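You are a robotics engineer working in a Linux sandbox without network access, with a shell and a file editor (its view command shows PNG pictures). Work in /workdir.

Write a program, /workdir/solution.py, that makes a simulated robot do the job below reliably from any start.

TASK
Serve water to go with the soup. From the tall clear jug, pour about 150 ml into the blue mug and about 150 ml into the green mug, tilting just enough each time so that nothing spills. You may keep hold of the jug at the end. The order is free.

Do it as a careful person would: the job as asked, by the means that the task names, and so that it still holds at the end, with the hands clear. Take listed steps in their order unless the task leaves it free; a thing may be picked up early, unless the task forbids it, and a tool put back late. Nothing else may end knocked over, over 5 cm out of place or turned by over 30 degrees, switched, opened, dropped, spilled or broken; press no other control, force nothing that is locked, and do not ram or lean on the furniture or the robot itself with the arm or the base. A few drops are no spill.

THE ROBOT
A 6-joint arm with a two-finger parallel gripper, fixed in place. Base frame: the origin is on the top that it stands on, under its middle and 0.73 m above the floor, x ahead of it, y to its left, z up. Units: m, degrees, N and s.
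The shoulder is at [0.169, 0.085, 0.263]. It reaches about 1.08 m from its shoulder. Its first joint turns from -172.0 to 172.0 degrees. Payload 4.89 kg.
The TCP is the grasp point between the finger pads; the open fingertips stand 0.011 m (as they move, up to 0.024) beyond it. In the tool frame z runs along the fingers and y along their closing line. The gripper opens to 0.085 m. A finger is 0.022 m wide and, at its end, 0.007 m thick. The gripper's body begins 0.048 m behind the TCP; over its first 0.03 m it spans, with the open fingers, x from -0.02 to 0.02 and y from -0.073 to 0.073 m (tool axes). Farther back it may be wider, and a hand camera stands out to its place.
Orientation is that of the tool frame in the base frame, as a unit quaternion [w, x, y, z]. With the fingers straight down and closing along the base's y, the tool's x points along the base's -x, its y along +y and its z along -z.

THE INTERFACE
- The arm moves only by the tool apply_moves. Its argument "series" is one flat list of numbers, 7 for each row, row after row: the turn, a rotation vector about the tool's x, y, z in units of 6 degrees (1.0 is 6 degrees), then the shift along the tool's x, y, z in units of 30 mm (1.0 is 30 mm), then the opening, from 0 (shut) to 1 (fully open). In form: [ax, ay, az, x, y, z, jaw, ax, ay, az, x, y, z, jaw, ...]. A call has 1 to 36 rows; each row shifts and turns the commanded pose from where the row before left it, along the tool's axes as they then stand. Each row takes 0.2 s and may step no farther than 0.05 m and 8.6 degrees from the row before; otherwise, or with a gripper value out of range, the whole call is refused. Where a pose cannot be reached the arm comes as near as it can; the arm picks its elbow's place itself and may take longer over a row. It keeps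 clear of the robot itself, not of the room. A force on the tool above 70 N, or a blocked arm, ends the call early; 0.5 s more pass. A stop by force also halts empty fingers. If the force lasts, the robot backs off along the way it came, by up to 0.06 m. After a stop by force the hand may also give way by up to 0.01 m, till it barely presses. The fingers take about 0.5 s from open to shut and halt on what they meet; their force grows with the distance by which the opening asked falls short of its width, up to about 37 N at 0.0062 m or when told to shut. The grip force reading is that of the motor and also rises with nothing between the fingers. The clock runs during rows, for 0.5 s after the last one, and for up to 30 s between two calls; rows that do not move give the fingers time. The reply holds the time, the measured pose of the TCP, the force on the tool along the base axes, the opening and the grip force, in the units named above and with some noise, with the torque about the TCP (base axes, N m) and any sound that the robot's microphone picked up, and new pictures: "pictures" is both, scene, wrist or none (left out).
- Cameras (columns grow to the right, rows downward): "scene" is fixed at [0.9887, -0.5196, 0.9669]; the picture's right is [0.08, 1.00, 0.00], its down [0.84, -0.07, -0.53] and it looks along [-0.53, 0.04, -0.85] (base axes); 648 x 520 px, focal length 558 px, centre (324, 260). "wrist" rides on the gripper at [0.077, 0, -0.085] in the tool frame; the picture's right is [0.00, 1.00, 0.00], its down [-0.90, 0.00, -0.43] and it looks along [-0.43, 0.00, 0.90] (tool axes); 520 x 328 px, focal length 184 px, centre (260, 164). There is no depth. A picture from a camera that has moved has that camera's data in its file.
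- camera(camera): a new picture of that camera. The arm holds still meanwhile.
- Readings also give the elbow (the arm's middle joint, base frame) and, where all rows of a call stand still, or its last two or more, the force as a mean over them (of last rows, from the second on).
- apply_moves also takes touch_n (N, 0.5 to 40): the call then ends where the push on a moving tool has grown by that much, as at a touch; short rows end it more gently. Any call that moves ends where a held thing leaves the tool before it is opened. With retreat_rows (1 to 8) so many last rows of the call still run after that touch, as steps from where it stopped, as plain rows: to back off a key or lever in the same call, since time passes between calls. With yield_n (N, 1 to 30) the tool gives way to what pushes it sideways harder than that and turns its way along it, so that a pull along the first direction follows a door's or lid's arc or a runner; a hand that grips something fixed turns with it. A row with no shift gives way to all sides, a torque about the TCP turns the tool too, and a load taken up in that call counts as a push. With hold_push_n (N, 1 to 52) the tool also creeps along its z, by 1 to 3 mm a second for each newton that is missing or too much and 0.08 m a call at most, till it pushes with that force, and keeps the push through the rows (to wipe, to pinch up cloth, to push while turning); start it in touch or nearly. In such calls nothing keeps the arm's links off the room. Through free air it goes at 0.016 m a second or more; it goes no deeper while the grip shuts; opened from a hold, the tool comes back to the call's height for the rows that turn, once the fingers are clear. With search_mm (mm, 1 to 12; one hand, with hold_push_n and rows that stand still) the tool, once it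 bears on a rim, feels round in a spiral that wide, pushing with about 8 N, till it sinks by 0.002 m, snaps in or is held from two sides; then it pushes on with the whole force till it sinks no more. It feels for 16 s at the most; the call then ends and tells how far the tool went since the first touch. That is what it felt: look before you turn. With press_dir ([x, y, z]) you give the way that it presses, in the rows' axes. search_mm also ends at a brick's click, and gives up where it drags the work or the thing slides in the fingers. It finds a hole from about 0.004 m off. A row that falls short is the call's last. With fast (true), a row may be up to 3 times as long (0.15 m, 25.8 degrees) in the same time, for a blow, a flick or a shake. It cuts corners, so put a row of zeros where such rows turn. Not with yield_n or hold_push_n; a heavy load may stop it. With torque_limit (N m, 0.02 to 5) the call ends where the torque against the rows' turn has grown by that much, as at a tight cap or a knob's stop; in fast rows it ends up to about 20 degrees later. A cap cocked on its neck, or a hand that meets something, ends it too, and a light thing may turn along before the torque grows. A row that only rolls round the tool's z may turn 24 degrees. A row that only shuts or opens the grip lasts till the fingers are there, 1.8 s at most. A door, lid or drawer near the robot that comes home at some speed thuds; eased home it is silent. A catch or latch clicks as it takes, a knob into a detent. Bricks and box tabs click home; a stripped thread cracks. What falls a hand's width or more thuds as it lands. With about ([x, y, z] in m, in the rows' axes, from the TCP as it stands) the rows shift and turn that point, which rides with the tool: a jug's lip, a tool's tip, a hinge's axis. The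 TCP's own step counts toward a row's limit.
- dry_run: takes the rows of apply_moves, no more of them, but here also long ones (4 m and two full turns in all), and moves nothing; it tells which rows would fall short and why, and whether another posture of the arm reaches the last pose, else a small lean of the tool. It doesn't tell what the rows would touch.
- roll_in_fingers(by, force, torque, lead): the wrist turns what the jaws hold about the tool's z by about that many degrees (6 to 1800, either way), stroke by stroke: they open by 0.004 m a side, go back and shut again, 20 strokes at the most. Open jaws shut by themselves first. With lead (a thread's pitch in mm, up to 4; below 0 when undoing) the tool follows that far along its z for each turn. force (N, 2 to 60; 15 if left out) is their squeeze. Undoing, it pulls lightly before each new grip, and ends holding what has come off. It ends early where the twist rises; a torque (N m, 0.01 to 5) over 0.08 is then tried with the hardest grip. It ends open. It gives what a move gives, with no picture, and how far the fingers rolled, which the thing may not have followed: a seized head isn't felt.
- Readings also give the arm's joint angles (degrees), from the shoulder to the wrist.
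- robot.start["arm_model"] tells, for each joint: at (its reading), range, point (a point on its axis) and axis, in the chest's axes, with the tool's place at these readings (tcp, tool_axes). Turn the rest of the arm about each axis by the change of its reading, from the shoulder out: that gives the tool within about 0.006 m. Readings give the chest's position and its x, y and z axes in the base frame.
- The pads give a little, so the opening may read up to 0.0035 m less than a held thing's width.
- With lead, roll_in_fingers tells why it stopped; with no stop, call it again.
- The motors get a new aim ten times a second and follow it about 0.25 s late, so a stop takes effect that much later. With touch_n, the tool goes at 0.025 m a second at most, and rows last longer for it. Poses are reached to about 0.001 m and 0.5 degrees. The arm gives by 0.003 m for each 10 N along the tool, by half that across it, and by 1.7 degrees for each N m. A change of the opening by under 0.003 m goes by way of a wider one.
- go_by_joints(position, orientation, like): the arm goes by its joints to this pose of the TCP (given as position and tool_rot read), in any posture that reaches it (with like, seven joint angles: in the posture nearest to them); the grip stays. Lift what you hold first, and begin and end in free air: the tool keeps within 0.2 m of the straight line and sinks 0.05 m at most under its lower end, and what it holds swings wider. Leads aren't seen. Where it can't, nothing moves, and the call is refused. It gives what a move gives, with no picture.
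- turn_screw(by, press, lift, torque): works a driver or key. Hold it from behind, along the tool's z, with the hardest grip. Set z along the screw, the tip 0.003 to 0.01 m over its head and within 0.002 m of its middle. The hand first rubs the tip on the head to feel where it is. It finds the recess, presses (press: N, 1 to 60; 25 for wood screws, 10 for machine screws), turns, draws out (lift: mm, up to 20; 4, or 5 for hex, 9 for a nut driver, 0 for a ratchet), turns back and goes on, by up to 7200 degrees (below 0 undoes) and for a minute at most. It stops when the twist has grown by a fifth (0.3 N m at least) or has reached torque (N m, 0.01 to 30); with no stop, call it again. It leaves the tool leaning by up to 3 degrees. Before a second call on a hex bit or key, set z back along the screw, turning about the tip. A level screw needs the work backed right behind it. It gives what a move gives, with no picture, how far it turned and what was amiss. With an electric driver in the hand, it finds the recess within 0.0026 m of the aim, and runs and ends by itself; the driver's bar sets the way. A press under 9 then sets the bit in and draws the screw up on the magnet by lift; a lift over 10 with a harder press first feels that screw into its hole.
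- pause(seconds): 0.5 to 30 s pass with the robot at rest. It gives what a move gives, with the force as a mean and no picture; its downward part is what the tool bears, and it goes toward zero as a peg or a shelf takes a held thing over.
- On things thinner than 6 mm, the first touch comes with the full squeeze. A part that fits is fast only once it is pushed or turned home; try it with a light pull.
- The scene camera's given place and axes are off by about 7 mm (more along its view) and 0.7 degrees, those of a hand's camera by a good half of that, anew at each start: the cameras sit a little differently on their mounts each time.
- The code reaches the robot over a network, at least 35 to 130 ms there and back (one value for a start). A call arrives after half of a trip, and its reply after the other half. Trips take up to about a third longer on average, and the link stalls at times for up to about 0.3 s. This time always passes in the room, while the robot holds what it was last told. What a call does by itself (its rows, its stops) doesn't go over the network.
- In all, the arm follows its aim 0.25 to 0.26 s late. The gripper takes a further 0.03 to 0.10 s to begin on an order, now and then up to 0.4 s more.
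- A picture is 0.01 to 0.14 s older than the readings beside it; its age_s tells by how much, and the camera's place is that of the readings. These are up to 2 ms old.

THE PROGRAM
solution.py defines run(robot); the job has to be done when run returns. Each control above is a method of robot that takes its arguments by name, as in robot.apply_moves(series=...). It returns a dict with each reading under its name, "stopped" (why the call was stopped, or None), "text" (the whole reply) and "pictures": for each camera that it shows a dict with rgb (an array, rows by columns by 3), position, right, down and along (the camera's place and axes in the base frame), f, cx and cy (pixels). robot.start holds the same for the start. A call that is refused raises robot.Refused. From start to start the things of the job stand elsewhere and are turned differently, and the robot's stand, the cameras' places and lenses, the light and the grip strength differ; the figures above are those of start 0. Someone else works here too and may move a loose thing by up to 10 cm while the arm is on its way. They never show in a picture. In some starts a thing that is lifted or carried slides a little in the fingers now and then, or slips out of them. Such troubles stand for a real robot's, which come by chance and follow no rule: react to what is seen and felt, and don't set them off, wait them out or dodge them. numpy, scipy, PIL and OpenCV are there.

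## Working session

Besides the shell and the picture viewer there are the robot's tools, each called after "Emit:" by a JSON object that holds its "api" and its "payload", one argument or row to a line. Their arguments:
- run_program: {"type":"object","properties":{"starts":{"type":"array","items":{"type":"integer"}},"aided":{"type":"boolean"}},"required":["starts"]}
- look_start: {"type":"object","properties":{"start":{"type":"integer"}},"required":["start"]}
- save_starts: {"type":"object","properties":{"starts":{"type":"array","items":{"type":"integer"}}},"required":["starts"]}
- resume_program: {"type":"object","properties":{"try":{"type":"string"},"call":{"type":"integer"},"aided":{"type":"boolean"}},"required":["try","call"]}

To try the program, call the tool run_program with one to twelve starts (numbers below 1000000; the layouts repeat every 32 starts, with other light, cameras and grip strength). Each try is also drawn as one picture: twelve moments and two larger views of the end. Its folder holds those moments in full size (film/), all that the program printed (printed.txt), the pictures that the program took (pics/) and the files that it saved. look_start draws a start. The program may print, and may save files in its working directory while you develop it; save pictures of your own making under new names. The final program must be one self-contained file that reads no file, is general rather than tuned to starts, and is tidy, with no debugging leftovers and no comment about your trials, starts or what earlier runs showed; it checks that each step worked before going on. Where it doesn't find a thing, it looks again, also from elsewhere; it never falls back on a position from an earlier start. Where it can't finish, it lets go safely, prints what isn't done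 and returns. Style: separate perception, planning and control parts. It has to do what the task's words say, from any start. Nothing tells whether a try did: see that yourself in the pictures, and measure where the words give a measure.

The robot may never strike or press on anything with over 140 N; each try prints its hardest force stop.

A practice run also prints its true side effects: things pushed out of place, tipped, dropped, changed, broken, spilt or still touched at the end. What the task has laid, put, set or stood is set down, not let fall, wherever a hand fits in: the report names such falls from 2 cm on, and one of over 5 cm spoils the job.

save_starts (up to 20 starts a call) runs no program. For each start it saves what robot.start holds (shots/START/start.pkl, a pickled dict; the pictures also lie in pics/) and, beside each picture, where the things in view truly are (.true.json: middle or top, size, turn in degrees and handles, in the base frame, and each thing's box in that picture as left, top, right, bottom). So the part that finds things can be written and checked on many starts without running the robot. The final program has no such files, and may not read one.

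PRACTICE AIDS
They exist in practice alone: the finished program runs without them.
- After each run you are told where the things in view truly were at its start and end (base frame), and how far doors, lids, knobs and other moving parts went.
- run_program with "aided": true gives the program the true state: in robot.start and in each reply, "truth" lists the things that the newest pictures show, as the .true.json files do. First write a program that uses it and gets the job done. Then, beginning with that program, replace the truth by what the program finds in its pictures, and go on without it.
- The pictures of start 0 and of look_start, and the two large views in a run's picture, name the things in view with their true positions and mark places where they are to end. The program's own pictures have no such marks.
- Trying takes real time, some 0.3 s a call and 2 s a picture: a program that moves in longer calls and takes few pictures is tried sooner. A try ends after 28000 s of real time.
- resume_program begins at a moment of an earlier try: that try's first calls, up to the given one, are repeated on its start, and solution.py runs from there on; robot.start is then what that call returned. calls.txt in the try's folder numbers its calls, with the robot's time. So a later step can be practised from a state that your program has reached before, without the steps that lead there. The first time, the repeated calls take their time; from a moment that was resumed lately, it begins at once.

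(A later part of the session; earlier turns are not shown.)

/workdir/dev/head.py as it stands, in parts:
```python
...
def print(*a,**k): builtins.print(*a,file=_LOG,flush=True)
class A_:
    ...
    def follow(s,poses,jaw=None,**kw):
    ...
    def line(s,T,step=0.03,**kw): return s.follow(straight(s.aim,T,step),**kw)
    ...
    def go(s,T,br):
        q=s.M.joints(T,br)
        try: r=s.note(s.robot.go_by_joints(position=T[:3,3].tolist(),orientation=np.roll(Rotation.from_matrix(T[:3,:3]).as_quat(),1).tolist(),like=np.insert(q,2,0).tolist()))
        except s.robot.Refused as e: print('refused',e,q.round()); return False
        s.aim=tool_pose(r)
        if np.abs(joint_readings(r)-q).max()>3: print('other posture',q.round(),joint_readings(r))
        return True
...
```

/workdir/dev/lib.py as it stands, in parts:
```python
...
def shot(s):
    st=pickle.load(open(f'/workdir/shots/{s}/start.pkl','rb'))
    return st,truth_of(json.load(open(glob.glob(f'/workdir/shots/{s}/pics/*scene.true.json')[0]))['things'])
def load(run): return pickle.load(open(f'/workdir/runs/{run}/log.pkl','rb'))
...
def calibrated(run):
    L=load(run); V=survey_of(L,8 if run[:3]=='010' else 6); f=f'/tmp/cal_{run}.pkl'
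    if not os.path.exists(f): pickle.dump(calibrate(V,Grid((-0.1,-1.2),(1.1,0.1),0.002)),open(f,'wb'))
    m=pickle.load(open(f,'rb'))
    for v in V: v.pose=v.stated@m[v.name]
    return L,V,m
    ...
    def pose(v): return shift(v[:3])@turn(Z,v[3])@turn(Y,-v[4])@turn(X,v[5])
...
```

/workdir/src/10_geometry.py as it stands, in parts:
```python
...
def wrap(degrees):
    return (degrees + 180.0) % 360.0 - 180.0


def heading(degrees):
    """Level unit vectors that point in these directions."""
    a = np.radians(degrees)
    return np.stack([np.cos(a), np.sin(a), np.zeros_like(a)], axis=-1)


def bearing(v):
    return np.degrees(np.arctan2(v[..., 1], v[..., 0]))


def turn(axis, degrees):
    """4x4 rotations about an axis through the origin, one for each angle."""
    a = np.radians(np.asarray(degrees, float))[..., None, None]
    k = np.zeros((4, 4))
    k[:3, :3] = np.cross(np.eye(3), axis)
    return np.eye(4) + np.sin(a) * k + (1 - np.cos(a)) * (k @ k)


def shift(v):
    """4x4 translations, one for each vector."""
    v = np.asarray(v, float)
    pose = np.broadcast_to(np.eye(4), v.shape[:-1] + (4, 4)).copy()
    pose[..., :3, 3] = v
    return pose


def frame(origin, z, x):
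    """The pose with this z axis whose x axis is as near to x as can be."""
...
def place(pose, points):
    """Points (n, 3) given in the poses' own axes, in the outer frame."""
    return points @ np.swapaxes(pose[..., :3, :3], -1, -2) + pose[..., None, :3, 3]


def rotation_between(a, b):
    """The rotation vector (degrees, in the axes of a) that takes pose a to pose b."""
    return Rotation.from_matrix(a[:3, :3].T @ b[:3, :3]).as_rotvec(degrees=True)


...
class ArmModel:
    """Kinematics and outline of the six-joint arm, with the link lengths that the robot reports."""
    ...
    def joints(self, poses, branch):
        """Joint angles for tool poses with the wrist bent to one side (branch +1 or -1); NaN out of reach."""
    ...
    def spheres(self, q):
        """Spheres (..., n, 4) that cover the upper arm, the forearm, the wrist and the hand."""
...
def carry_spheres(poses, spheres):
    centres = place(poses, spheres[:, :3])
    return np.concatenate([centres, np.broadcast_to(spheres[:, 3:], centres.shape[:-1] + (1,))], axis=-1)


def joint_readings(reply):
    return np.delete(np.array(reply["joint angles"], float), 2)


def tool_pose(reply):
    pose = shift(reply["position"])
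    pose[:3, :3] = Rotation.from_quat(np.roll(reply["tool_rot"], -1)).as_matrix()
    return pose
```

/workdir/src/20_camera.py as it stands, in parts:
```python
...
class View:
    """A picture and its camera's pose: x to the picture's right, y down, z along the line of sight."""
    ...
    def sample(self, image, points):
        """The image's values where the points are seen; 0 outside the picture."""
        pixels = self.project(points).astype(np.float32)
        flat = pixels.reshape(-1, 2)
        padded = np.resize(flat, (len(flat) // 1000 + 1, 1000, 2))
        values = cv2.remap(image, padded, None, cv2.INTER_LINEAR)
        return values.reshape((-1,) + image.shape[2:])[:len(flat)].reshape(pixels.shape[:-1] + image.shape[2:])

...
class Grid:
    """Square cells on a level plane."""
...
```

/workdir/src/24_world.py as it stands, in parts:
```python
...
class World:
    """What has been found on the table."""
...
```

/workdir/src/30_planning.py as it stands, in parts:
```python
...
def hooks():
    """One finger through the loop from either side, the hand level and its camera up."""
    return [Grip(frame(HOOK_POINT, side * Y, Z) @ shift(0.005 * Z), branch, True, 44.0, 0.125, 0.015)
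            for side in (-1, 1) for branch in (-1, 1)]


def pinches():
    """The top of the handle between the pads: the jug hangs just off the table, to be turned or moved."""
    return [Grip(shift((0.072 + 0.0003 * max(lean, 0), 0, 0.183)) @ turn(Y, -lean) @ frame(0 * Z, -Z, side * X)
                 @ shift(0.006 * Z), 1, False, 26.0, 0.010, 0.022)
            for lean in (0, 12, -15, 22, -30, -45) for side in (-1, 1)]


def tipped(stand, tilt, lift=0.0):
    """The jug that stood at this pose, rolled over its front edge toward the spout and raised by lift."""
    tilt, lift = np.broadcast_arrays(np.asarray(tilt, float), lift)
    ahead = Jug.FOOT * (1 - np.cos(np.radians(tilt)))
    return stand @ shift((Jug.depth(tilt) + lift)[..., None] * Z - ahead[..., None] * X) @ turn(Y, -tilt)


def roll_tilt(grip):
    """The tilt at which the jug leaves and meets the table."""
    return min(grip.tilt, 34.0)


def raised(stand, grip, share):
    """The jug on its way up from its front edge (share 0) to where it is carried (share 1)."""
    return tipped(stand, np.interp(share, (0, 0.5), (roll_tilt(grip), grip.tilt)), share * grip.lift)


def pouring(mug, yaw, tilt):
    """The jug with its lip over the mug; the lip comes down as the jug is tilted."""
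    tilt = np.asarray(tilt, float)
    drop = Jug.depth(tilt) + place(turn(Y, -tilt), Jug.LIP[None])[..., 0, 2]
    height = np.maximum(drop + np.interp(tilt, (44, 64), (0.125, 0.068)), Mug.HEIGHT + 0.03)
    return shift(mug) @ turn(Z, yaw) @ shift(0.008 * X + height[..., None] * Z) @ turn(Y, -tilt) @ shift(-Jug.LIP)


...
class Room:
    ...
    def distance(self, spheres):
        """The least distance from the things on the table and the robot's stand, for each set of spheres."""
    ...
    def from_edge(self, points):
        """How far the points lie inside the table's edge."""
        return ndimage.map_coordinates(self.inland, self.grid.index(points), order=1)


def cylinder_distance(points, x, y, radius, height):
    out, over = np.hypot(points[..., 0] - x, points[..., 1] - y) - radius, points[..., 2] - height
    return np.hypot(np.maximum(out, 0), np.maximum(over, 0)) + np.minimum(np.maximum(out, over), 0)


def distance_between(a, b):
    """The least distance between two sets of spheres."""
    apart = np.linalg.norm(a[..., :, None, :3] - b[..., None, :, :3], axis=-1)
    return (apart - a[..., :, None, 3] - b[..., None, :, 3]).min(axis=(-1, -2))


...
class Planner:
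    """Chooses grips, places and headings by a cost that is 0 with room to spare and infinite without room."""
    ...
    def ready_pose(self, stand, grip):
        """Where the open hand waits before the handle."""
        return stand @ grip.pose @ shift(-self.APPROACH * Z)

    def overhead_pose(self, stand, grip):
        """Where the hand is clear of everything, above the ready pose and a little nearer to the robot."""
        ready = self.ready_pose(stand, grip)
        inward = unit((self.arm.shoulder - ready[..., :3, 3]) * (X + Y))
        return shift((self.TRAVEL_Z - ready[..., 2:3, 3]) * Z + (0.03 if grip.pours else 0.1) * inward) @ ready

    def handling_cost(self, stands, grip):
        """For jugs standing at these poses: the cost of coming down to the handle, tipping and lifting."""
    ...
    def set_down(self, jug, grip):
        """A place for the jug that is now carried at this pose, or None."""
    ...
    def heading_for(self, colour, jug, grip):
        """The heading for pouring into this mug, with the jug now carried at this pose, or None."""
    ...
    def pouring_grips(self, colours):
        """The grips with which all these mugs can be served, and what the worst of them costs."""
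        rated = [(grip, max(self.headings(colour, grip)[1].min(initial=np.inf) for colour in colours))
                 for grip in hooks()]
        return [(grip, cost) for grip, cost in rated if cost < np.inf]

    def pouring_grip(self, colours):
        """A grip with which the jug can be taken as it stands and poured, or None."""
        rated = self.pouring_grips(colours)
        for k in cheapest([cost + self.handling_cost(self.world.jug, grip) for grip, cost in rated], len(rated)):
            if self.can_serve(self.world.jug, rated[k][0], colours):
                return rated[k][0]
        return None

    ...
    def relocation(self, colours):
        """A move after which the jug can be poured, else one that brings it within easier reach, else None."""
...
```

```bash
cd /workdir/dev && cat > q2.py <<'EOF'
from lib import *
from p4 import errs,fine,grid
import __main__,warnings; __main__.World=World; __main__.Grid=Grid; warnings.simplefilter('ignore')
W=pickle.load(open('/tmp/worlds.pkl','rb')); ref=W['010_start35']; out={}
g=Grid((-0.3,-1.3),(1.15,0.15),0.005)
def cloth(V):
    A=[]
    for v in V:
        w=np.percentile(v.rgb,90,axis=(0,1)); c=v.rgb/w; p=(((c[...,0]-c[...,1])/(c[...,0]+0.05)>0.2)&(c[...,2]>c[...,1]*1.05)&(c[...,0]>0.5)).astype(np.float32)
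        m=np.clip(cv2.GaussianBlur(v.sample(p,g.points),(0,0),2.5)*10,0,1)
        A.append(np.where(v.sample(v.open,g.points)>0.9,m,np.nan))
    return np.nanmedian(A,axis=0)
R=cloth(calibrated('010_start35')[1])
for s in range(32):
    st,tr=shot(s); V=[View(k,p) for k,p in st['pictures'].items()]; C=cloth(V)
    offs=[np.array([i,j,0])*0.03536 for i in range(-3,3) for j in range(-3,3) if (i+j)%2==0]
    E=lambda o: np.nanmean((np.roll(R,np.round(o[:2]/0.005).astype(int),(0,1))-C)**2)
    o=min(offs,key=E); k=np.round(o[:2]/0.01).astype(int)
    out[s]=World(grid,np.roll(ref.table,k,(0,1)),ndimage.shift(ref.clutter,k,order=0,mode='nearest'),shift(tr['jug'][0])@turn(Z,tr['jug'][1]),dict(zip(('blue','green'),[m for m,_ in tr['mugs']])),[c+o for c in ref.tumblers],V[0].eye if V[0].name=='scene' else V[1].eye)
    print(s,k,end=' | ')
pickle.dump(out,open('/tmp/w32.pkl','wb'))
EOF
python3 q2.py; cat > q3.py <<'EOF'
from lib import *
import __main__; __main__.World=World; __main__.Grid=Grid
W=pickle.load(open('/tmp/w32.pkl','rb')); arm=ArmModel(shot(0)[0])
def name(g):
    if g.pours: return 'hook%s%+d'%('R' if g.pose[1,2]<0 else 'L',g.branch)
    return 'pinch%+.0f/%+d'%(np.degrees(np.arcsin(g.pose[0,2])),np.sign(g.pose[0,0]))
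def desc(J):
    d=J[:3,3]-arm.shoulder*[1,1,0]; return 'D%.2f rel%4.0f'%(np.linalg.norm(d),wrap(bearing(J[:3,0])-bearing(d)))
for s in map(int,sys.argv[1:]) if len(sys.argv)>1 else range(32):
    w=W[s]; t=time.time(); o='%2d %s'%(s,desc(w.jug)); cols=['blue','green']
    for it in range(4):
        P=Planner(arm,w)
        if it==0: o+=' edge %.2f'%P.room.from_edge(w.jug[None,:3,3])[0]+' pour:'+','.join('%s %.1f'%(name(g),c) for g,c in P.pouring_grips(cols))
        g=P.pouring_grip(cols)
        if g is not None:
            o+=' => %s %.2f'%(name(g),P.handling_cost(w.jug,g)); 
            jug=raised(w.jug,g,1.)
            for c in cols: y=P.heading_for(c,jug,g); jug=pouring(w.mugs[c],y,g.tilt); o+=' y%d'%wrap(y)
            sd=P.set_down(jug,g); o+=' down '+(desc(sd) if sd is not None else 'NONE'); break
        m=P.relocation(cols)
        if m is None: o+=' FAIL'; break
        o+=' -> %s sw%4.0f mv%.2f %s'%(name(m.grip),m.swing,np.linalg.norm(m.goal[:3,3]-w.jug[:3,3]),desc(m.goal)); w=replace(w,jug=m.goal)
    print(o,'%.0fs'%(time.time()-t),flush=True)
EOF
timeout 550 python3 q3.py
```

```text
0 [0 0] | 1 [ 4 -4] | 2 [-4 -4] | 3 [0 0] | 4 [ 0 -7] | 5 [-4  4] | 6 [-4 -4] | 7 [ 4 -4] | 8 [-7  0] | 9 [0 0] | 10 [0 0] | 11 [0 0] | 12 [-4 -4] | 13 [0 0] | 14 [ 0 -7] | 15 [0 0] | 16 [ 4 -4] | 17 [0 0] | 18 [-4 -4] | 19 [0 0] | 20 [0 0] | 21 [-4  4] | 22 [-4  4] | 23 [ 0 -7] | 24 [ 0 -7] | 25 [0 0] | 26 [-4 -4] | 27 [ 4 -4] | 28 [-4  4] | 29 [0 0] | 30 [0 0] | 31 [0 0] | Traceback (most recent call last):
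  File "/workdir/dev/q3.py", line 20, in <module>
    m=P.relocation(cols)
  File "/workdir/src/30_planning.py", line 294, in relocation
    costs = 2 * self.handling_cost(stands, grip) + far / 0.4
                ~~~~~~~~~~~~~~~~~~^^^^^^^^^^^^^^
  File "/workdir/src/30_planning.py", line 194, in handling_cost
    return np.max([self.cost(coming, grip.branch, stand=stands), self.cost(entering, grip.branch),
                   ~~~~~~~~~^^^^^^^^^^^^^^^^^^^^^^^^^^^^^^^^^^^
  File "/workdir/src/30_planning.py", line 167, in cost
    room[usable] = self.clearance(q[usable], *extras).min(axis=-1) - self.MARGIN
                   ~~~~~~~~~~~~~~^^^^^^^^^^^^^^^^^^^^
  File "/workdir/src/30_planning.py", line 155, in clearance
    local = carry_spheres(np.linalg.inv(stand), limbs)
  File "/workdir/src/10_geometry.py", line 216, in carry_spheres
    centres = place(poses, spheres[:, :3])
  File "/workdir/src/10_geometry.py", line 72, in place
    return points @ np.swapaxes(pose[..., :3, :3], -1, -2) + pose[..., None, :3, 3]
           ~~~~~~~^~~~~~~~~~~~~~~~~~~~~~~~~~~~~~~~~~~~~~~~
ValueError: matmul: Input operand 1 has a mismatch in its core dimension 0, with gufunc signature (n?,k),(k,m?)->(n?,m?) (size 3 is different from 4)
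```

```bash
cd /workdir && python3 - <<'EOF'
s=open('src/10_geometry.py').read()
s=s.replace("place(poses, spheres[:, :3])","place(poses, spheres[..., :3])").replace("np.broadcast_to(spheres[:, 3:],","np.broadcast_to(spheres[..., 3:],")
open('src/10_geometry.py','w').write(s)
EOF
cd dev; export OMP_NUM_THREADS=1; (timeout 560 python3 q3.py $(seq 0 15) > /tmp/a.txt 2>&1 &  timeout 560 python3 q3.py $(seq 16 31) > /tmp/b.txt 2>&1; wait); cat /tmp/a.txt /tmp/b.txt
```

```text
 0 D0.89 rel  16 edge 0.15 pour:hookR-1 0.3,hookR+1 0.1,hookL-1 0.9,hookL+1 0.3 -> pinch+22/-1 sw  75 mv0.04 D0.84 rel  91 => hookR-1 0.41 y50 y40 down D0.81 rel  91 4s
 1 D1.01 rel -72 edge 0.13 pour:hookR-1 0.1,hookR+1 0.1,hookL-1 0.8,hookL+1 0.2 FAIL 1s
 2 D0.89 rel 101 edge 0.16 pour:hookR+1 0.6,hookL+1 0.1 -> pinch-45/+1 sw  -5 mv0.19 D0.70 rel  95 -> pinch+12/-1 sw   0 mv0.11 D0.70 rel 104 -> pinch+0/-1 sw   0 mv0.11 D0.70 rel  95 -> pinch+12/-1 sw   0 mv0.11 D0.70 rel 104 64s
 3 D0.89 rel  76 edge 0.19 pour:hookR+1 0.1 -> pinch+22/-1 sw  33 mv0.12 D0.78 rel 105 -> pinch-30/+1 sw  15 mv0.07 D0.80 rel 124 -> pinch-45/+1 sw   0 mv0.07 D0.78 rel 120 -> pinch-45/+1 sw   0 mv0.07 D0.80 rel 124 15s
 4 D0.84 rel 105 edge 0.29 pour:hookR-1 0.0,hookR+1 0.0,hookL-1 0.0,hookL+1 0.3 -> pinch-30/+1 sw  14 mv0.03 D0.86 rel 118 => hookR-1 0.70 y60 y60 down D0.88 rel  63 2s
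 5 D0.94 rel 165 edge 0.09 pour:hookR+1 0.6,hookL-1 0.7,hookL+1 0.5 FAIL 1s
 6 D0.96 rel  65 edge 0.14 pour:hookR+1 0.4,hookL+1 0.1 FAIL 0s
 7 D0.77 rel 118 edge 0.30 pour:hookR-1 0.1,hookR+1 0.2,hookL-1 0.7,hookL+1 0.9 -> pinch+0/-1 sw -26 mv0.04 D0.81 rel  91 => hookR-1 0.41 y30 y40 down D0.80 rel  61 3s
 8 D0.79 rel 104 edge 0.27 pour:hookR+1 0.7,hookL+1 0.3 FAIL 1s
 9 D0.87 rel  31 edge 0.14 pour:hookR-1 0.2,hookR+1 0.2,hookL+1 1.1 -> pinch+22/-1 sw  60 mv0.03 D0.85 rel  90 => hookR-1 0.42 y40 y30 down D0.72 rel  89 3s
10 D0.82 rel-118 edge 0.13 pour:hookR+1 0.7,hookL-1 0.0,hookL+1 0.4 -> pinch-30/+1 sw  -2 mv0.22 D0.74 rel-105 -> pinch+0/+1 sw  45 mv0.09 D0.70 rel -53 -> pinch+0/+1 sw-105 mv0.07 D0.70 rel-164 -> pinch-15/+1 sw -30 mv0.07 D0.70 rel 172 43s
11 D1.01 rel  86 edge 0.07 pour:hookR-1 0.3,hookR+1 0.7,hookL-1 0.0,hookL+1 1.1 FAIL 0s
12 D0.84 rel -36 edge 0.07 pour:hookR+1 0.7,hookL-1 1.7 -> pinch+12/-1 sw   6 mv0.18 D0.70 rel -22 -> pinch+12/-1 sw   0 mv0.06 D0.73 rel -25 -> pinch+0/-1 sw   0 mv0.06 D0.70 rel -22 -> pinch+12/-1 sw   0 mv0.06 D0.73 rel -25 31s
13 D0.85 rel  94 edge 0.24 pour:hookR+1 0.0,hookL-1 1.2 -> pinch+12/-1 sw-160 mv0.11 D0.86 rel -73 => hookL-1 0.53 y-120 y-180 down D0.47 rel-129 1s
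14 D0.87 rel   9 edge 0.18 pour:hookR-1 0.0,hookR+1 0.0,hookL-1 0.1,hookL+1 0.8 -> pinch+22/-1 sw  58 mv0.00 D0.87 rel  67 => hookR-1 0.58 y30 y50 down D0.89 rel  78 2s
15 D0.73 rel -66 edge 0.15 pour:hookR-1 0.6,hookR+1 0.7,hookL-1 0.8 -> pinch+0/-1 sw 173 mv0.03 D0.75 rel 105 => hookR-1 0.33 y70 y30 down D0.61 rel 105 2s
16 D0.82 rel-168 edge 0.28 pour:hookR-1 0.0,hookR+1 0.0,hookL-1 0.0 FAIL 2s
17 D1.00 rel -66 edge 0.08 pour:hookR-1 0.1,hookR+1 0.0,hookL-1 0.7,hookL+1 0.0 FAIL 1s
18 D0.81 rel  15 edge 0.09 pour:hookR+1 0.7,hookL+1 1.0 -> pinch+12/-1 sw  16 mv0.21 D0.71 rel  45 -> pinch+22/+1 sw -30 mv0.07 D0.70 rel  21 -> pinch+0/+1 sw  30 mv0.07 D0.71 rel  45 -> pinch+22/+1 sw -30 mv0.07 D0.70 rel  21 58s
19 D0.82 rel  47 edge 0.12 pour:hookR-1 0.9,hookR+1 0.7,hookL-1 0.6,hookL+1 0.5 -> pinch+0/-1 sw  42 mv0.00 D0.82 rel  89 => hookR-1 0.42 y50 y30 down D0.82 rel  75 2s
20 D0.75 rel-159 edge 0.30 pour:hookR-1 0.6,hookR+1 0.1,hookL-1 1.1,hookL+1 0.1 -> pinch-15/+1 sw-113 mv0.03 D0.78 rel  89 => hookR-1 0.43 y30 y30 down D0.56 rel  75 5s
21 D0.79 rel  17 edge 0.12 pour:hookR-1 0.9,hookR+1 0.7,hookL-1 0.5,hookL+1 0.8 -> pinch+0/-1 sw  73 mv0.00 D0.79 rel  90 => hookR-1 0.42 y50 y30 down D0.78 rel  93 2s
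22 D0.91 rel  55 edge 0.11 pour:hookR-1 0.6,hookR+1 0.5,hookL-1 0.8,hookL+1 0.3 FAIL 1s
23 D0.82 rel-160 edge 0.31 pour:hookR-1 0.0,hookR+1 0.0,hookL-1 0.0,hookL+1 0.3 -> pinch-30/+1 sw-109 mv0.04 D0.83 rel  94 => hookR-1 0.44 y30 y30 down D0.86 rel  77 4s
24 D0.70 rel 159 edge 0.13 pour:hookR+1 0.0,hookL+1 0.2 -> pinch-45/+1 sw  -5 mv0.15 D0.71 rel 167 -> pinch+0/+1 sw   0 mv0.15 D0.70 rel 154 -> pinch+0/+1 sw   0 mv0.15 D0.71 rel 167 -> pinch+0/+1 sw   0 mv0.15 D0.70 rel 154 36s
25 D0.77 rel -92 edge 0.06 pour:hookR+1 1.4,hookL+1 0.1 -> pinch+0/+1 sw  -3 mv0.09 D0.70 rel -90 -> pinch-30/-1 sw   0 mv0.19 D0.70 rel -75 -> pinch+0/-1 sw   0 mv0.19 D0.70 rel -90 -> pinch-45/+1 sw   0 mv0.19 D0.70 rel -75 58s
26 D0.93 rel 117 edge 0.17 pour:hookR-1 0.0,hookR+1 0.0,hookL-1 0.5,hookL+1 0.1 FAIL 1s
27 D0.96 rel-108 edge 0.15 pour:hookR-1 0.1,hookR+1 0.0,hookL-1 1.4 FAIL 1s
28 D0.74 rel -19 edge 0.06 pour:hookR+1 0.9,hookL-1 0.9,hookL+1 0.6 -> pinch+0/-1 sw-136 mv0.16 D0.59 rel-150 => hookR+1 0.42 y130 y-80 down D0.49 rel -99 1s
29 D0.82 rel  79 edge 0.23 pour:hookR-1 1.0,hookR+1 0.4 -> pinch+22/-1 sw -12 mv0.07 D0.88 rel  65 => hookR-1 0.59 y30 y70 down D0.46 rel  73 2s
30 D0.98 rel -81 edge 0.10 pour:hookR+1 0.7,hookL+1 0.7 FAIL 0s
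31 D0.89 rel 137 edge 0.16 pour:hookR-1 0.0,hookR+1 0.0,hookL-1 0.3 -> pinch-45/+1 sw -30 mv0.03 D0.87 rel 106 => hookR-1 0.42 y60 y40 down D0.82 rel  91 1s
```

```bash
cd /workdir/dev && cat > q4.py <<'EOF'
from lib import *
import __main__; __main__.World=World; __main__.Grid=Grid
W=pickle.load(open('/tmp/w32.pkl','rb')); arm=ArmModel(shot(0)[0])
def why(P,tools,br,held=None,stand=None):
    s=P; q=arm.joints(tools,br)
    if np.isnan(q).any(): return 'reach'+str(np.isnan(q[:,2]).astype(int))
    upper, fore, wrist, hand = arm.spheres(q)
    limbs=np.concatenate([fore,wrist,hand],-2); body=np.concatenate([upper,np.broadcast_to(s.column,upper.shape[:-2]+s.column.shape)],-2)
    R=dict(fore=s.room.distance(fore),wrist=s.room.distance(wrist),hand=s.room.distance(hand),table=(limbs[...,2]-limbs[...,3]).min(-1),handbody=distance_between(hand,body),wristcol=distance_between(wrist,s.column),handfore=distance_between(hand[...,3:,:],fore))
    if held is not None:
        jug=carry_spheres(held,s.HULL); R.update(jug=s.room.distance(jug),jugarm=distance_between(jug,np.concatenate([body,fore],-2)))
    if stand is not None:
        local=carry_spheres(np.linalg.inv(stand),limbs); R.update(stand=(cylinder_distance(local,0,0,0.06,0.21)-local[...,3]).min(-1),strap=distance_between(local,s.HULL[-5:]))
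    o=['%s[%d] %.0f'%(k,v.argmin(),v.min()*1000) for k,v in R.items() if v.min()<0.022]
    lim=np.minimum(q-arm.limits[:,0],arm.limits[:,1]-q)
    o+=['q%d=%.0f'%(j+1,q[lim[:,j].argmin(),j]) for j in range(6) if lim[:,j].min()<8]
    if q[:,2].min()<20:o.append('elbow %.0f'%q[:,2].min())
    if (np.abs(np.abs(q[:,4])-90)>68).any(): o.append('q5 %.0f'%q[np.abs(np.abs(q[:,4])-90).argmax(),4])
    if (np.abs(np.diff(q,axis=0))>150).any(): o.append('jump')
    return ' '.join(o) or 'ok'
if __name__=='__main__':
  for s in (2,5,3,13):
    w=W[s]; P=Planner(arm,w); g=hooks()[0]; print('layout',s,w.mugs['green'].round(2))
    for yaw in range(-60,100,20):
        jugs=pouring(w.mugs['green'],yaw,np.array([44,54,64,72,82,92])); print('  ',yaw,why(P,jugs@g.pose,-1,jugs))
  for s in (1,5,8,11,16,26,27):
    w=W[s]; P=Planner(arm,w); print('layout',s)
    for k,g in enumerate(hooks()+pinches()):
        J=w.jug
        if np.isnan(arm.joints(J@g.pose,g.branch)).any(): continue
        r,o=P.ready_pose(J,g),P.overhead_pose(J,g); lift=np.concatenate([tipped(J,np.array([0,0.5])*roll_tilt(g)),raised(J,g,np.array([0,0.3,0.6,1]))])
        c=why(P,np.array([o+(r-o)*t for t in(0,0.5,0.75)]),g.branch,stand=J)
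        if 'table' in c or k>=4 and k%2==1: continue
        print('  ',k,'come:',c,'| enter:',why(P,np.array([o,r,J@g.pose]),g.branch),'| lift:',why(P,lift@g.pose,g.branch,lift))
EOF
python3 q4.py
```

```text
layout 2 [ 0.16 -0.26  0.  ]
   -60 handfore[5] -63 jug[2] -20 jugarm[3] 13 q5=-173 q5 -173
   -40 handfore[0] -4 jug[2] -20 q5=-175 q5 -175
   -20 handfore[0] -17 jug[3] 2 q5=-162 q5 -162
   0 handbody[5] 1 handfore[0] -9
   20 reach[0 0 0 0 1 1]
   40 reach[1 1 1 1 1 1]
   60 reach[1 1 1 1 1 1]
   80 reach[1 1 1 0 0 0]
layout 5 [ 0.25 -0.14  0.  ]
   -60 handfore[0] -77
   -40 handfore[2] -65 jugarm[4] 17 q5=-165 q5 -165
   -20 handfore[4] -64 jugarm[3] 12 q5=-175 q5 -175
   0 handfore[0] -7 q5=-173 q5 -173
   20 handfore[0] -18 q5 -161
   40 reach[0 0 0 0 0 1]
   60 reach[0 0 1 1 1 1]
   80 reach[1 1 1 1 1 1]
layout 3 [ 0.21 -0.27  0.  ]
   -60 handfore[5] -64 jug[3] 22 jugarm[4] 14 q5=-169 q5 -169
   -40 handfore[0] 2 q5=-179 q5 -179
   -20 handfore[0] -15 q5=-166 q5 -166
   0 handfore[0] -13
   20 handbody[5] -58 handfore[0] 21 q3=160
   40 reach[0 1 1 1 1 1]
   60 reach[1 1 1 1 1 1]
   80 reach[1 1 1 1 0 0]
layout 13 [ 0.56 -0.39  0.  ]
   -60 reach[1 1 1 1 1 0]
   -40 reach[1 1 1 0 0 0]
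   -20 handfore[0] -18 q5=-173 q5 -173
   0 handfore[0] -17
   20 handfore[0] 6
   40 ok
   60 ok
   80 ok
layout 1
layout 5
   1 come: q5 14 | enter: hand[1] 6 q5 10 | lift: reach[0 1 1 1 1 1]
   4 come: q6=-174 | enter: q6=-174 | lift: reach[0 1 1 1 1 1]
   8 come: q6=-174 | enter: q6=-174 | lift: reach[0 0 1 1 1 1]
   12 come: q6=-174 | enter: q6=-174 | lift: reach[0 0 1 1 1 1]
   14 come: q6=-174 | enter: q6=-174 | lift: jug[0] -1 q6=-174
layout 8
   0 come: stand[2] 20 | enter: hand[1] -16 | lift: hand[0] 4 jug[2] -1
   1 come: fore[2] 6 wrist[2] -12 stand[2] 20 q6=180 | enter: fore[2] -19 wrist[2] -75 hand[1] -16 table[2] -24 q6=180 | lift: fore[2] -48 wrist[0] -75 hand[0] 4 table[0] -24 jug[2] -1 q6=180 jump
   4 come: ok | enter: ok | lift: jug[2] 9
   6 come: ok | enter: ok | lift: jug[2] 9
   8 come: ok | enter: ok | lift: jug[2] 9
   10 come: ok | enter: ok | lift: jug[2] 9
   12 come: ok | enter: ok | lift: jug[2] 9
   14 come: ok | enter: ok | lift: jug[2] 9
layout 11
   0 come: stand[2] 19 | enter: hand[1] -16 | lift: hand[0] 6 jug[0] -5
   1 come: fore[2] 8 wrist[2] -8 stand[2] 19 q6=-180 | enter: fore[2] -43 wrist[2] -79 hand[1] -16 table[2] -24 q6=-180 elbow 17 | lift: fore[0] -43 wrist[0] -79 hand[0] 6 table[0] -24 jug[0] -5 q6=-180 elbow 17
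layout 16
   1 come: reach[1 1 1] | enter: reach[1 1 0] | lift: reach[0 1 1 1 1 1]
   2 come: handfore[0] -42 q5=-180 q5 -180 | enter: hand[1] -27 handfore[0] -42 q5=-180 q5 -180 | lift: reach[0 0 0 1 1 1]
   3 come: fore[2] -37 wrist[2] -38 handfore[2] -28 q5=180 q6=-180 q5 180 | enter: fore[1] -83 wrist[1] -84 hand[1] -27 table[1] -24 handfore[1] -28 q5=180 q6=-180 q5 180 | lift: reach[0 0 0 1 1 1]
   4 come: ok | enter: ok | lift: reach[0 0 1 1 1 1]
   6 come: ok | enter: ok | lift: reach[0 0 1 1 1 1]
   8 come: ok | enter: ok | lift: jug[2] -7 elbow 17
   10 come: ok | enter: ok | lift: reach[0 1 1 1 1 1]
   12 come: ok | enter: ok | lift: jug[2] -7
   14 come: ok | enter: ok | lift: jug[2] -7
layout 26
   0 come: stand[2] 22 | enter: hand[1] -16 | lift: hand[0] 2 jug[2] 5
   1 come: fore[2] -1 wrist[2] -37 stand[2] 22 q6=180 | enter: fore[1] -0 wrist[2] -86 hand[1] -16 table[1] -24 q6=180 | lift: fore[2] -5 wrist[0] -86 hand[0] 2 table[0] -24 jug[2] 5 q6=180 jump
   4 come: ok | enter: q3=8 elbow 8 | lift: reach[0 1 1 1 1 1]
   8 come: ok | enter: ok | lift: reach[0 1 1 1 1 1]
   12 come: ok | enter: ok | lift: reach[0 0 1 1 1 1]
   14 come: ok | enter: ok | lift: jug[2] 19 elbow 13
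layout 27
   2 come: stand[2] 21 | enter: hand[1] 0 | lift: hand[0] 19 jug[0] -2
   3 come: fore[2] -11 wrist[2] -14 stand[2] 21 q6=-180 | enter: fore[2] -75 wrist[2] -85 hand[1] 0 table[1] -24 q6=-180 | lift: fore[0] -75 wrist[0] -85 hand[0] 19 table[0] -24 jug[0] -2 q6=-180 jump
   14 come: ok | enter: q3=3 elbow 3 | lift: reach[0 1 1 1 1 1]
```

```bash
cd /workdir && cat > dev/e9.py <<'EOF'
def rows(a,poses,jaw=1.0):
    ser=[]
    for T in poses:
        ser+=[*(rotation_between(a,T)/6),*(a[:3,:3].T@(T[:3,3]-a[:3,3])/0.03),jaw]; a=T
    return [float(x) for x in ser]
def run(robot):
    A=A_(robot); M=A.M
    A.line(shift((0.45-A.aim[2,3])*Z)@A.aim)
    def level(p,d,roll,dip=0): return frame(np.array(p),heading(d)-np.tan(np.radians(dip))*Z,Z)@turn(Z,roll)
    p=(0.5,-0.3,0.40)
    A.go(level(p,0,44),-1); A.line(level(p,0,44)); print('at',joint_readings(A.r))
    for dip in (0,0.6):
        A.line(level(p,0,44,dip))
        for d in np.arange(3,70,3.):
            t=A.r['time']; A.follow([level(p,d,44,dip)]); q=joint_readings(A.r)
            if abs(q[4])<14: print(dip,d,q,'err',rotation_between(A.aim,tool_pose(A.r)).round(1),'dt %.1f'%(A.r['time']-t),A.r['stopped'])
        t=A.r['time']; A.follow([level(p,d,44,dip) for d in np.arange(66,-1,-2.)]); print('back',joint_readings(A.r),'dt %.1f'%(A.r['time']-t),rotation_between(A.aim,tool_pose(A.r)).round(1))
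    print(robot.dry_run(series=rows(A.aim,[level(p,d,44) for d in np.arange(5,140,5.)]))['text'])
    for p in((0.35,-0.15,0.36),(0.5,-0.4,0.36)):
        A.line(level(p,-45,44))
        for roll in (0,30,44,54,64,80):
            ds=np.arange(-50,-157,-3.); P=[level(p,d,roll) for d in ds]
            r=robot.dry_run(series=rows(A.aim,P)); q=M.joints(np.array(P),-1); up,fo,wr,ha=M.spheres(q); dd=distance_between(ha[...,3:,:],fo)
            print(p,roll,r['text'][:330].replace('\n',' ')); print('   ',[(i+1,int(a),int(b*1000)) for i,(a,b) in enumerate(zip(q[:,4],dd)) if b<0.012 and a==a][:9])
    print({k:v for k,v in r.items() if k!='pictures'})
    pickle.dump(A.log,open('log.pkl','wb'))
EOF
cat src/10_geometry.py src/2*.py src/30_planning.py dev/head.py dev/e9.py > solution.py
```

```text
(no output)
```

Emit:
{"api": "run_program", "payload": {
  "starts": [0],
  "aided": true
}}

```text
start 0: the program ran to its end; ended at 62 s after 68 calls; force stops 0; side effects: none; picture: runs/011_start0/film.png
truly, at the start (base frame, m): water jug middle [0.694, -0.651, 0.105], turned -30.0 degrees; mug middle [0.441, -0.458, 0.048], turned -83.0 degrees; mug middle [0.361, -0.252, 0.048], turned 61.0 degrees
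truly, at the end (base frame, m): water jug middle [0.694, -0.651, 0.105], turned -30.0 degrees; mug middle [0.441, -0.458, 0.048], turned -83.0 degrees; mug middle [0.361, -0.252, 0.048], turned 61.0 degrees
```

```bash
cd /workdir && cut -c1-520 runs/011_start0/out.txt
```

```text
at [-78.5  -1.5 120.1  28.9 -11.5  44.3]
0 3.0 [-7.880e+01  1.000e-01  1.187e+02  2.920e+01 -8.300e+00  4.430e+01] err [ 0.   0.1 -0.1] dt 0.7 None
0 6.0 [-79.2   1.5 117.1  29.3  -4.8  44.6] err [ 0.1 -0.1 -0.1] dt 0.8 None
0 9.0 [-79.3   3.1 115.5  29.8  -1.7  45.2] err [ 0.2 -0.  -0.1] dt 0.8 None
0 12.0 [-79.3   4.5 113.8  30.1   1.2  45.7] err [-0.2  0.1 -0.1] dt 0.7 None
0 15.0 [-79.1   6.3 111.7  29.3   4.2  45.1] err [ 0.  -0.1 -0.1] dt 0.8 None
0 18.0 [-79.    8.2 109.7  28.9   7.   44.9] err [-0.1 -0.1 -0.1] dt 0.7 None
0 21.0 [-78.6   9.9 107.7  28.6   9.8  44.9] err [ 0.1 -0.3 -0.1] dt 0.8 None
0 24.0 [-78.3  11.6 105.6  28.2  12.5  45. ] err [-0.  -0.3 -0.1] dt 0.9 None
back [-78.5  -1.5 120.2  29.7 -11.4  44.8] dt 7.4 [ 0.2  0.1 -0.2]
0.6 3.0 [-78.8   1.1 117.   23.1  -8.4  39. ] err [-0.1  0.  -0.1] dt 0.7 None
0.6 6.0 [-79.1   3.5 114.5  19.2  -5.   35.1] err [-0.1 -0.1 -0.1] dt 0.8 None
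0.6 9.0 [-79.1   7.  111.4  12.3  -2.1  27.9] err [-0.1  0.2 -0.2] dt 0.9 None
0.6 12.0 [-79.1   7.7 110.7  11.1  -1.3  26.5] err [-1.6  1.9 -0.2] dt 0.8 None
0.6 15.0 [-79.3   7.6 110.9  19.2   1.8  34.6] err [-1.2  2.4 -0.1] dt 0.7 None
0.6 18.0 [-79.1   7.8 110.3  23.7   4.4  39.4] err [-1.3  2.6 -0.1] dt 0.8 None
0.6 21.0 [-78.9   9.2 108.8  25.5   7.3  41.4] err [-1.3  2.5 -0.1] dt 0.8 None
0.6 24.0 [-78.7  10.7 107.   26.    9.9  42.2] err [-1.4  2.6 -0.2] dt 0.7 None
0.6 27.0 [-78.4  12.1 105.2  26.2  12.6  42.7] err [-1.5  2.7 -0.2] dt 0.8 None
back [-78.1  -3.  121.8  30.5 -14.6  45.5] dt 7.4 [-1.2  2.6 -0. ]
would fall short: row 4, 5, 6, 7, 8, 9, 10, 11, 12, 13, 14, 15, 16, 17, 18, 19, 20, 21, 22, 23, 24, 25, 26, 27 (row 4: the arm can't take that pose from this posture; short by 0.0 m and 5.0 degrees; another posture of the arm reaches the last pose)
(0.35, -0.15, 0.36) 0 would fall short: row 21, 22, 23, 24, 25, 26, 27, 28, 29, 30, 31, 32, 33, 34, 35, 36 (row 21: joint 5 at its end (1 is at the shoulder); short by 0.002 m and 4.0 degrees; another posture of the arm reaches the last pose)
    [(9, -150, 6), (10, -154, -3), (11, -159, -12), (12, -163, -20), (13, -166, -27), (14, -170, -33), (15, -173, -38), (16, -176, -41), (17, -179, -42)]
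(0.35, -0.15, 0.36) 30 would fall short: row 21, 22, 23, 24, 25, 26, 27, 28, 29, 30, 31, 32, 33, 34, 35, 36 (row 21: joint 5 at its end (1 is at the shoulder); short by 0.002 m and 4.0 degrees; another posture of the arm reaches the last pose)
    [(7, -139, 2), (8, -145, -8), (9, -150, -16), (10, -154, -23), (11, -159, -28), (12, -163, -30), (13, -166, -29), (14, -170, -27), (15, -173, -24)]
(0.35, -0.15, 0.36) 44 every row is in reach
    [(6, -133, 11), (7, -139, 0), (8, -145, -7), (9, -150, -13), (10, -154, -16), (11, -159, -17), (12, -163, -16), (13, -166, -14), (14, -170, -10)]
(0.35, -0.15, 0.36) 54 would fall short: row 1, 2, 20, 21, 22, 23, 24, 25, 26, 27, 28, 29, 30, 31, 32, 33, 34, 35, 36 (row 1: the arm would meet the robot's body; short by 0.001 m and 7.0 degrees; no clear posture reaches the last pose from here; it does with the tool turned by [2.0, -2.0, -15.0] degrees about the base axes)
    [(7, -139, 5), (8, -145, -1), (9, -150, -5), (10, -154, -7), (11, -159, -6), (12, -163, -4), (13, -166, -1), (14, -170, 2), (15, -173, 6)]
(0.35, -0.15, 0.36) 64 would fall short: row 1, 2, 3, 4, 5, 6, 7, 8, 9, 10, 11, 12, 13, 14, 15, 16, 17, 18, 19, 20, 21, 22, 23, 24, 25, 26, 27, 28, 29, 30, 31, 32, 33, 34, 35, 36 (row 1: the arm would meet the robot's body; short by 0.001 m and 16.0 degrees; no clear posture reaches the last pose from here; it does with the tool turned by [-4.0, 5.0, 
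    [(8, -145, 7), (9, -150, 5), (10, -154, 4), (11, -159, 6), (12, -163, 8), (13, -166, 11), (17, -179, 11), (18, -177, -55), (19, -174, -57)]
(0.35, -0.15, 0.36) 80 would fall short: row 1, 2, 3, 4, 5, 6, 7, 8, 9, 10, 11, 12, 13, 14, 15, 16, 17, 18, 19, 20, 21, 22, 23, 24, 25, 26, 27, 28, 29, 30, 31, 32, 33, 34, 35, 36 (row 1: the arm would meet the robot's body; short by 0.001 m and 31.0 degrees; no clear posture reaches the last pose from here; it does with the tool turned by [-1.0, 2.0, 
    [(15, -173, 9), (16, -176, 6), (17, -179, 5), (18, -177, -55), (19, -174, -57), (20, -171, -59), (21, -168, -60), (22, -166, -63), (23, -163, -66)]
(0.5, -0.4, 0.36) 0 would fall short: row 26, 27, 28, 29, 30, 31, 32, 33, 34, 35, 36 (row 26: joint 5 at its end (1 is at the shoulder); short by 0.002 m and 5.0 degrees; another posture of the arm reaches the last pose)
    [(16, -150, 6), (17, -153, -1), (18, -157, -9), (19, -160, -16), (20, -164, -23), (21, -167, -29), (22, -170, -34), (23, -174, -38), (24, -177, -41)]
(0.5, -0.4, 0.36) 30 would fall short: row 26, 27, 28, 29, 30, 31, 32, 33, 34, 35, 36 (row 26: joint 5 at its end (1 is at the shoulder); short by 0.002 m and 5.0 degrees; another posture of the arm reaches the last pose)
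    [(13, -138, 4), (14, -142, -3), (15, -146, -10), (16, -150, -16), (17, -153, -22), (18, -157, -26), (19, -160, -29), (20, -164, -30), (21, -167, -29)]
(0.5, -0.4, 0.36) 44 would fall short: row 26, 27, 28, 29, 30, 31, 32, 33, 34, 35, 36 (row 26: joint 5 at its end (1 is at the shoulder); short by 0.002 m and 3.0 degrees; no clear posture reaches the last pose from here; it does with the tool turned by [9.0, -12.0, 0.0] degrees about the base axes)
    [(12, -134, 10), (13, -138, 2), (14, -142, -3), (15, -146, -9), (16, -150, -13), (17, -153, -16), (18, -157, -17), (19, -160, -17), (20, -164, -16)]
(0.5, -0.4, 0.36) 54 would fall short: row 25, 26, 27, 28, 29, 30, 31, 32, 33, 34, 35, 36 (row 25: the arm would meet the robot's body; short by 0.0 m and 5.0 degrees; no clear posture reaches the last pose from here; it does with the tool turned by [9.0, -12.0, 2.0] degrees about the base axes)
    [(13, -138, 6), (14, -142, 1), (15, -146, -2), (16, -150, -5), (17, -153, -6), (18, -157, -7), (19, -160, -5), (20, -164, -3), (21, -167, 0)]
(0.5, -0.4, 0.36) 64 would fall short: row 23, 24, 25, 26, 27, 28, 29, 30, 31, 32, 33, 34, 35, 36 (row 23: the arm would meet the robot's body; short by 0.0 m and 4.0 degrees; no clear posture reaches the last pose from here; it does with the tool turned by [8.0, -11.0, 5.0] degrees about the base axes)
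    [(14, -142, 10), (15, -146, 7), (16, -150, 5), (17, -153, 4), (18, -157, 5), (19, -160, 6), (20, -164, 9), (25, -179, -21), (26, -176, -26)]
(0.5, -0.4, 0.36) 80 would fall short: row 21, 22, 23, 24, 25, 26, 27, 28, 29, 30, 31, 32, 33, 34, 35, 36 (row 21: the arm would meet the robot's body; short by 0.0 m and 4.0 degrees; no clear posture reaches the last pose from here; it does with the tool turned by [18.0, -24.0, -5.0] degrees about the base axes)
    [(22, -170, 11), (23, -174, 8), (24, -177, 6), (25, -179, -39), (26, -176, -40), (27, -173, -41), (28, -171, -46), (29, -168, -50), (30, -165, -50)]
{'stopped': None, 'text': "would fall short: row 21, 22, 23, 24, 25, 26, 27, 28, 29, 30, 31, 32, 33, 34, 35, 36 (row 21: the arm would meet the robot's body; short by 0.0 m and 4.0 degrees; no clear posture reaches the last pose from here; it does with the tool turned by [18.0, -24.0, -5.0] degrees about the base axes)", 'would fall short': "row 21, 22, 23, 24, 25, 26, 27, 28, 29, 30, 31, 32, 33, 34, 35, 36 (row 21: the arm would meet the robot's body; short by 0.0 m and 4.0 degrees; no clear posture reaches the la
```

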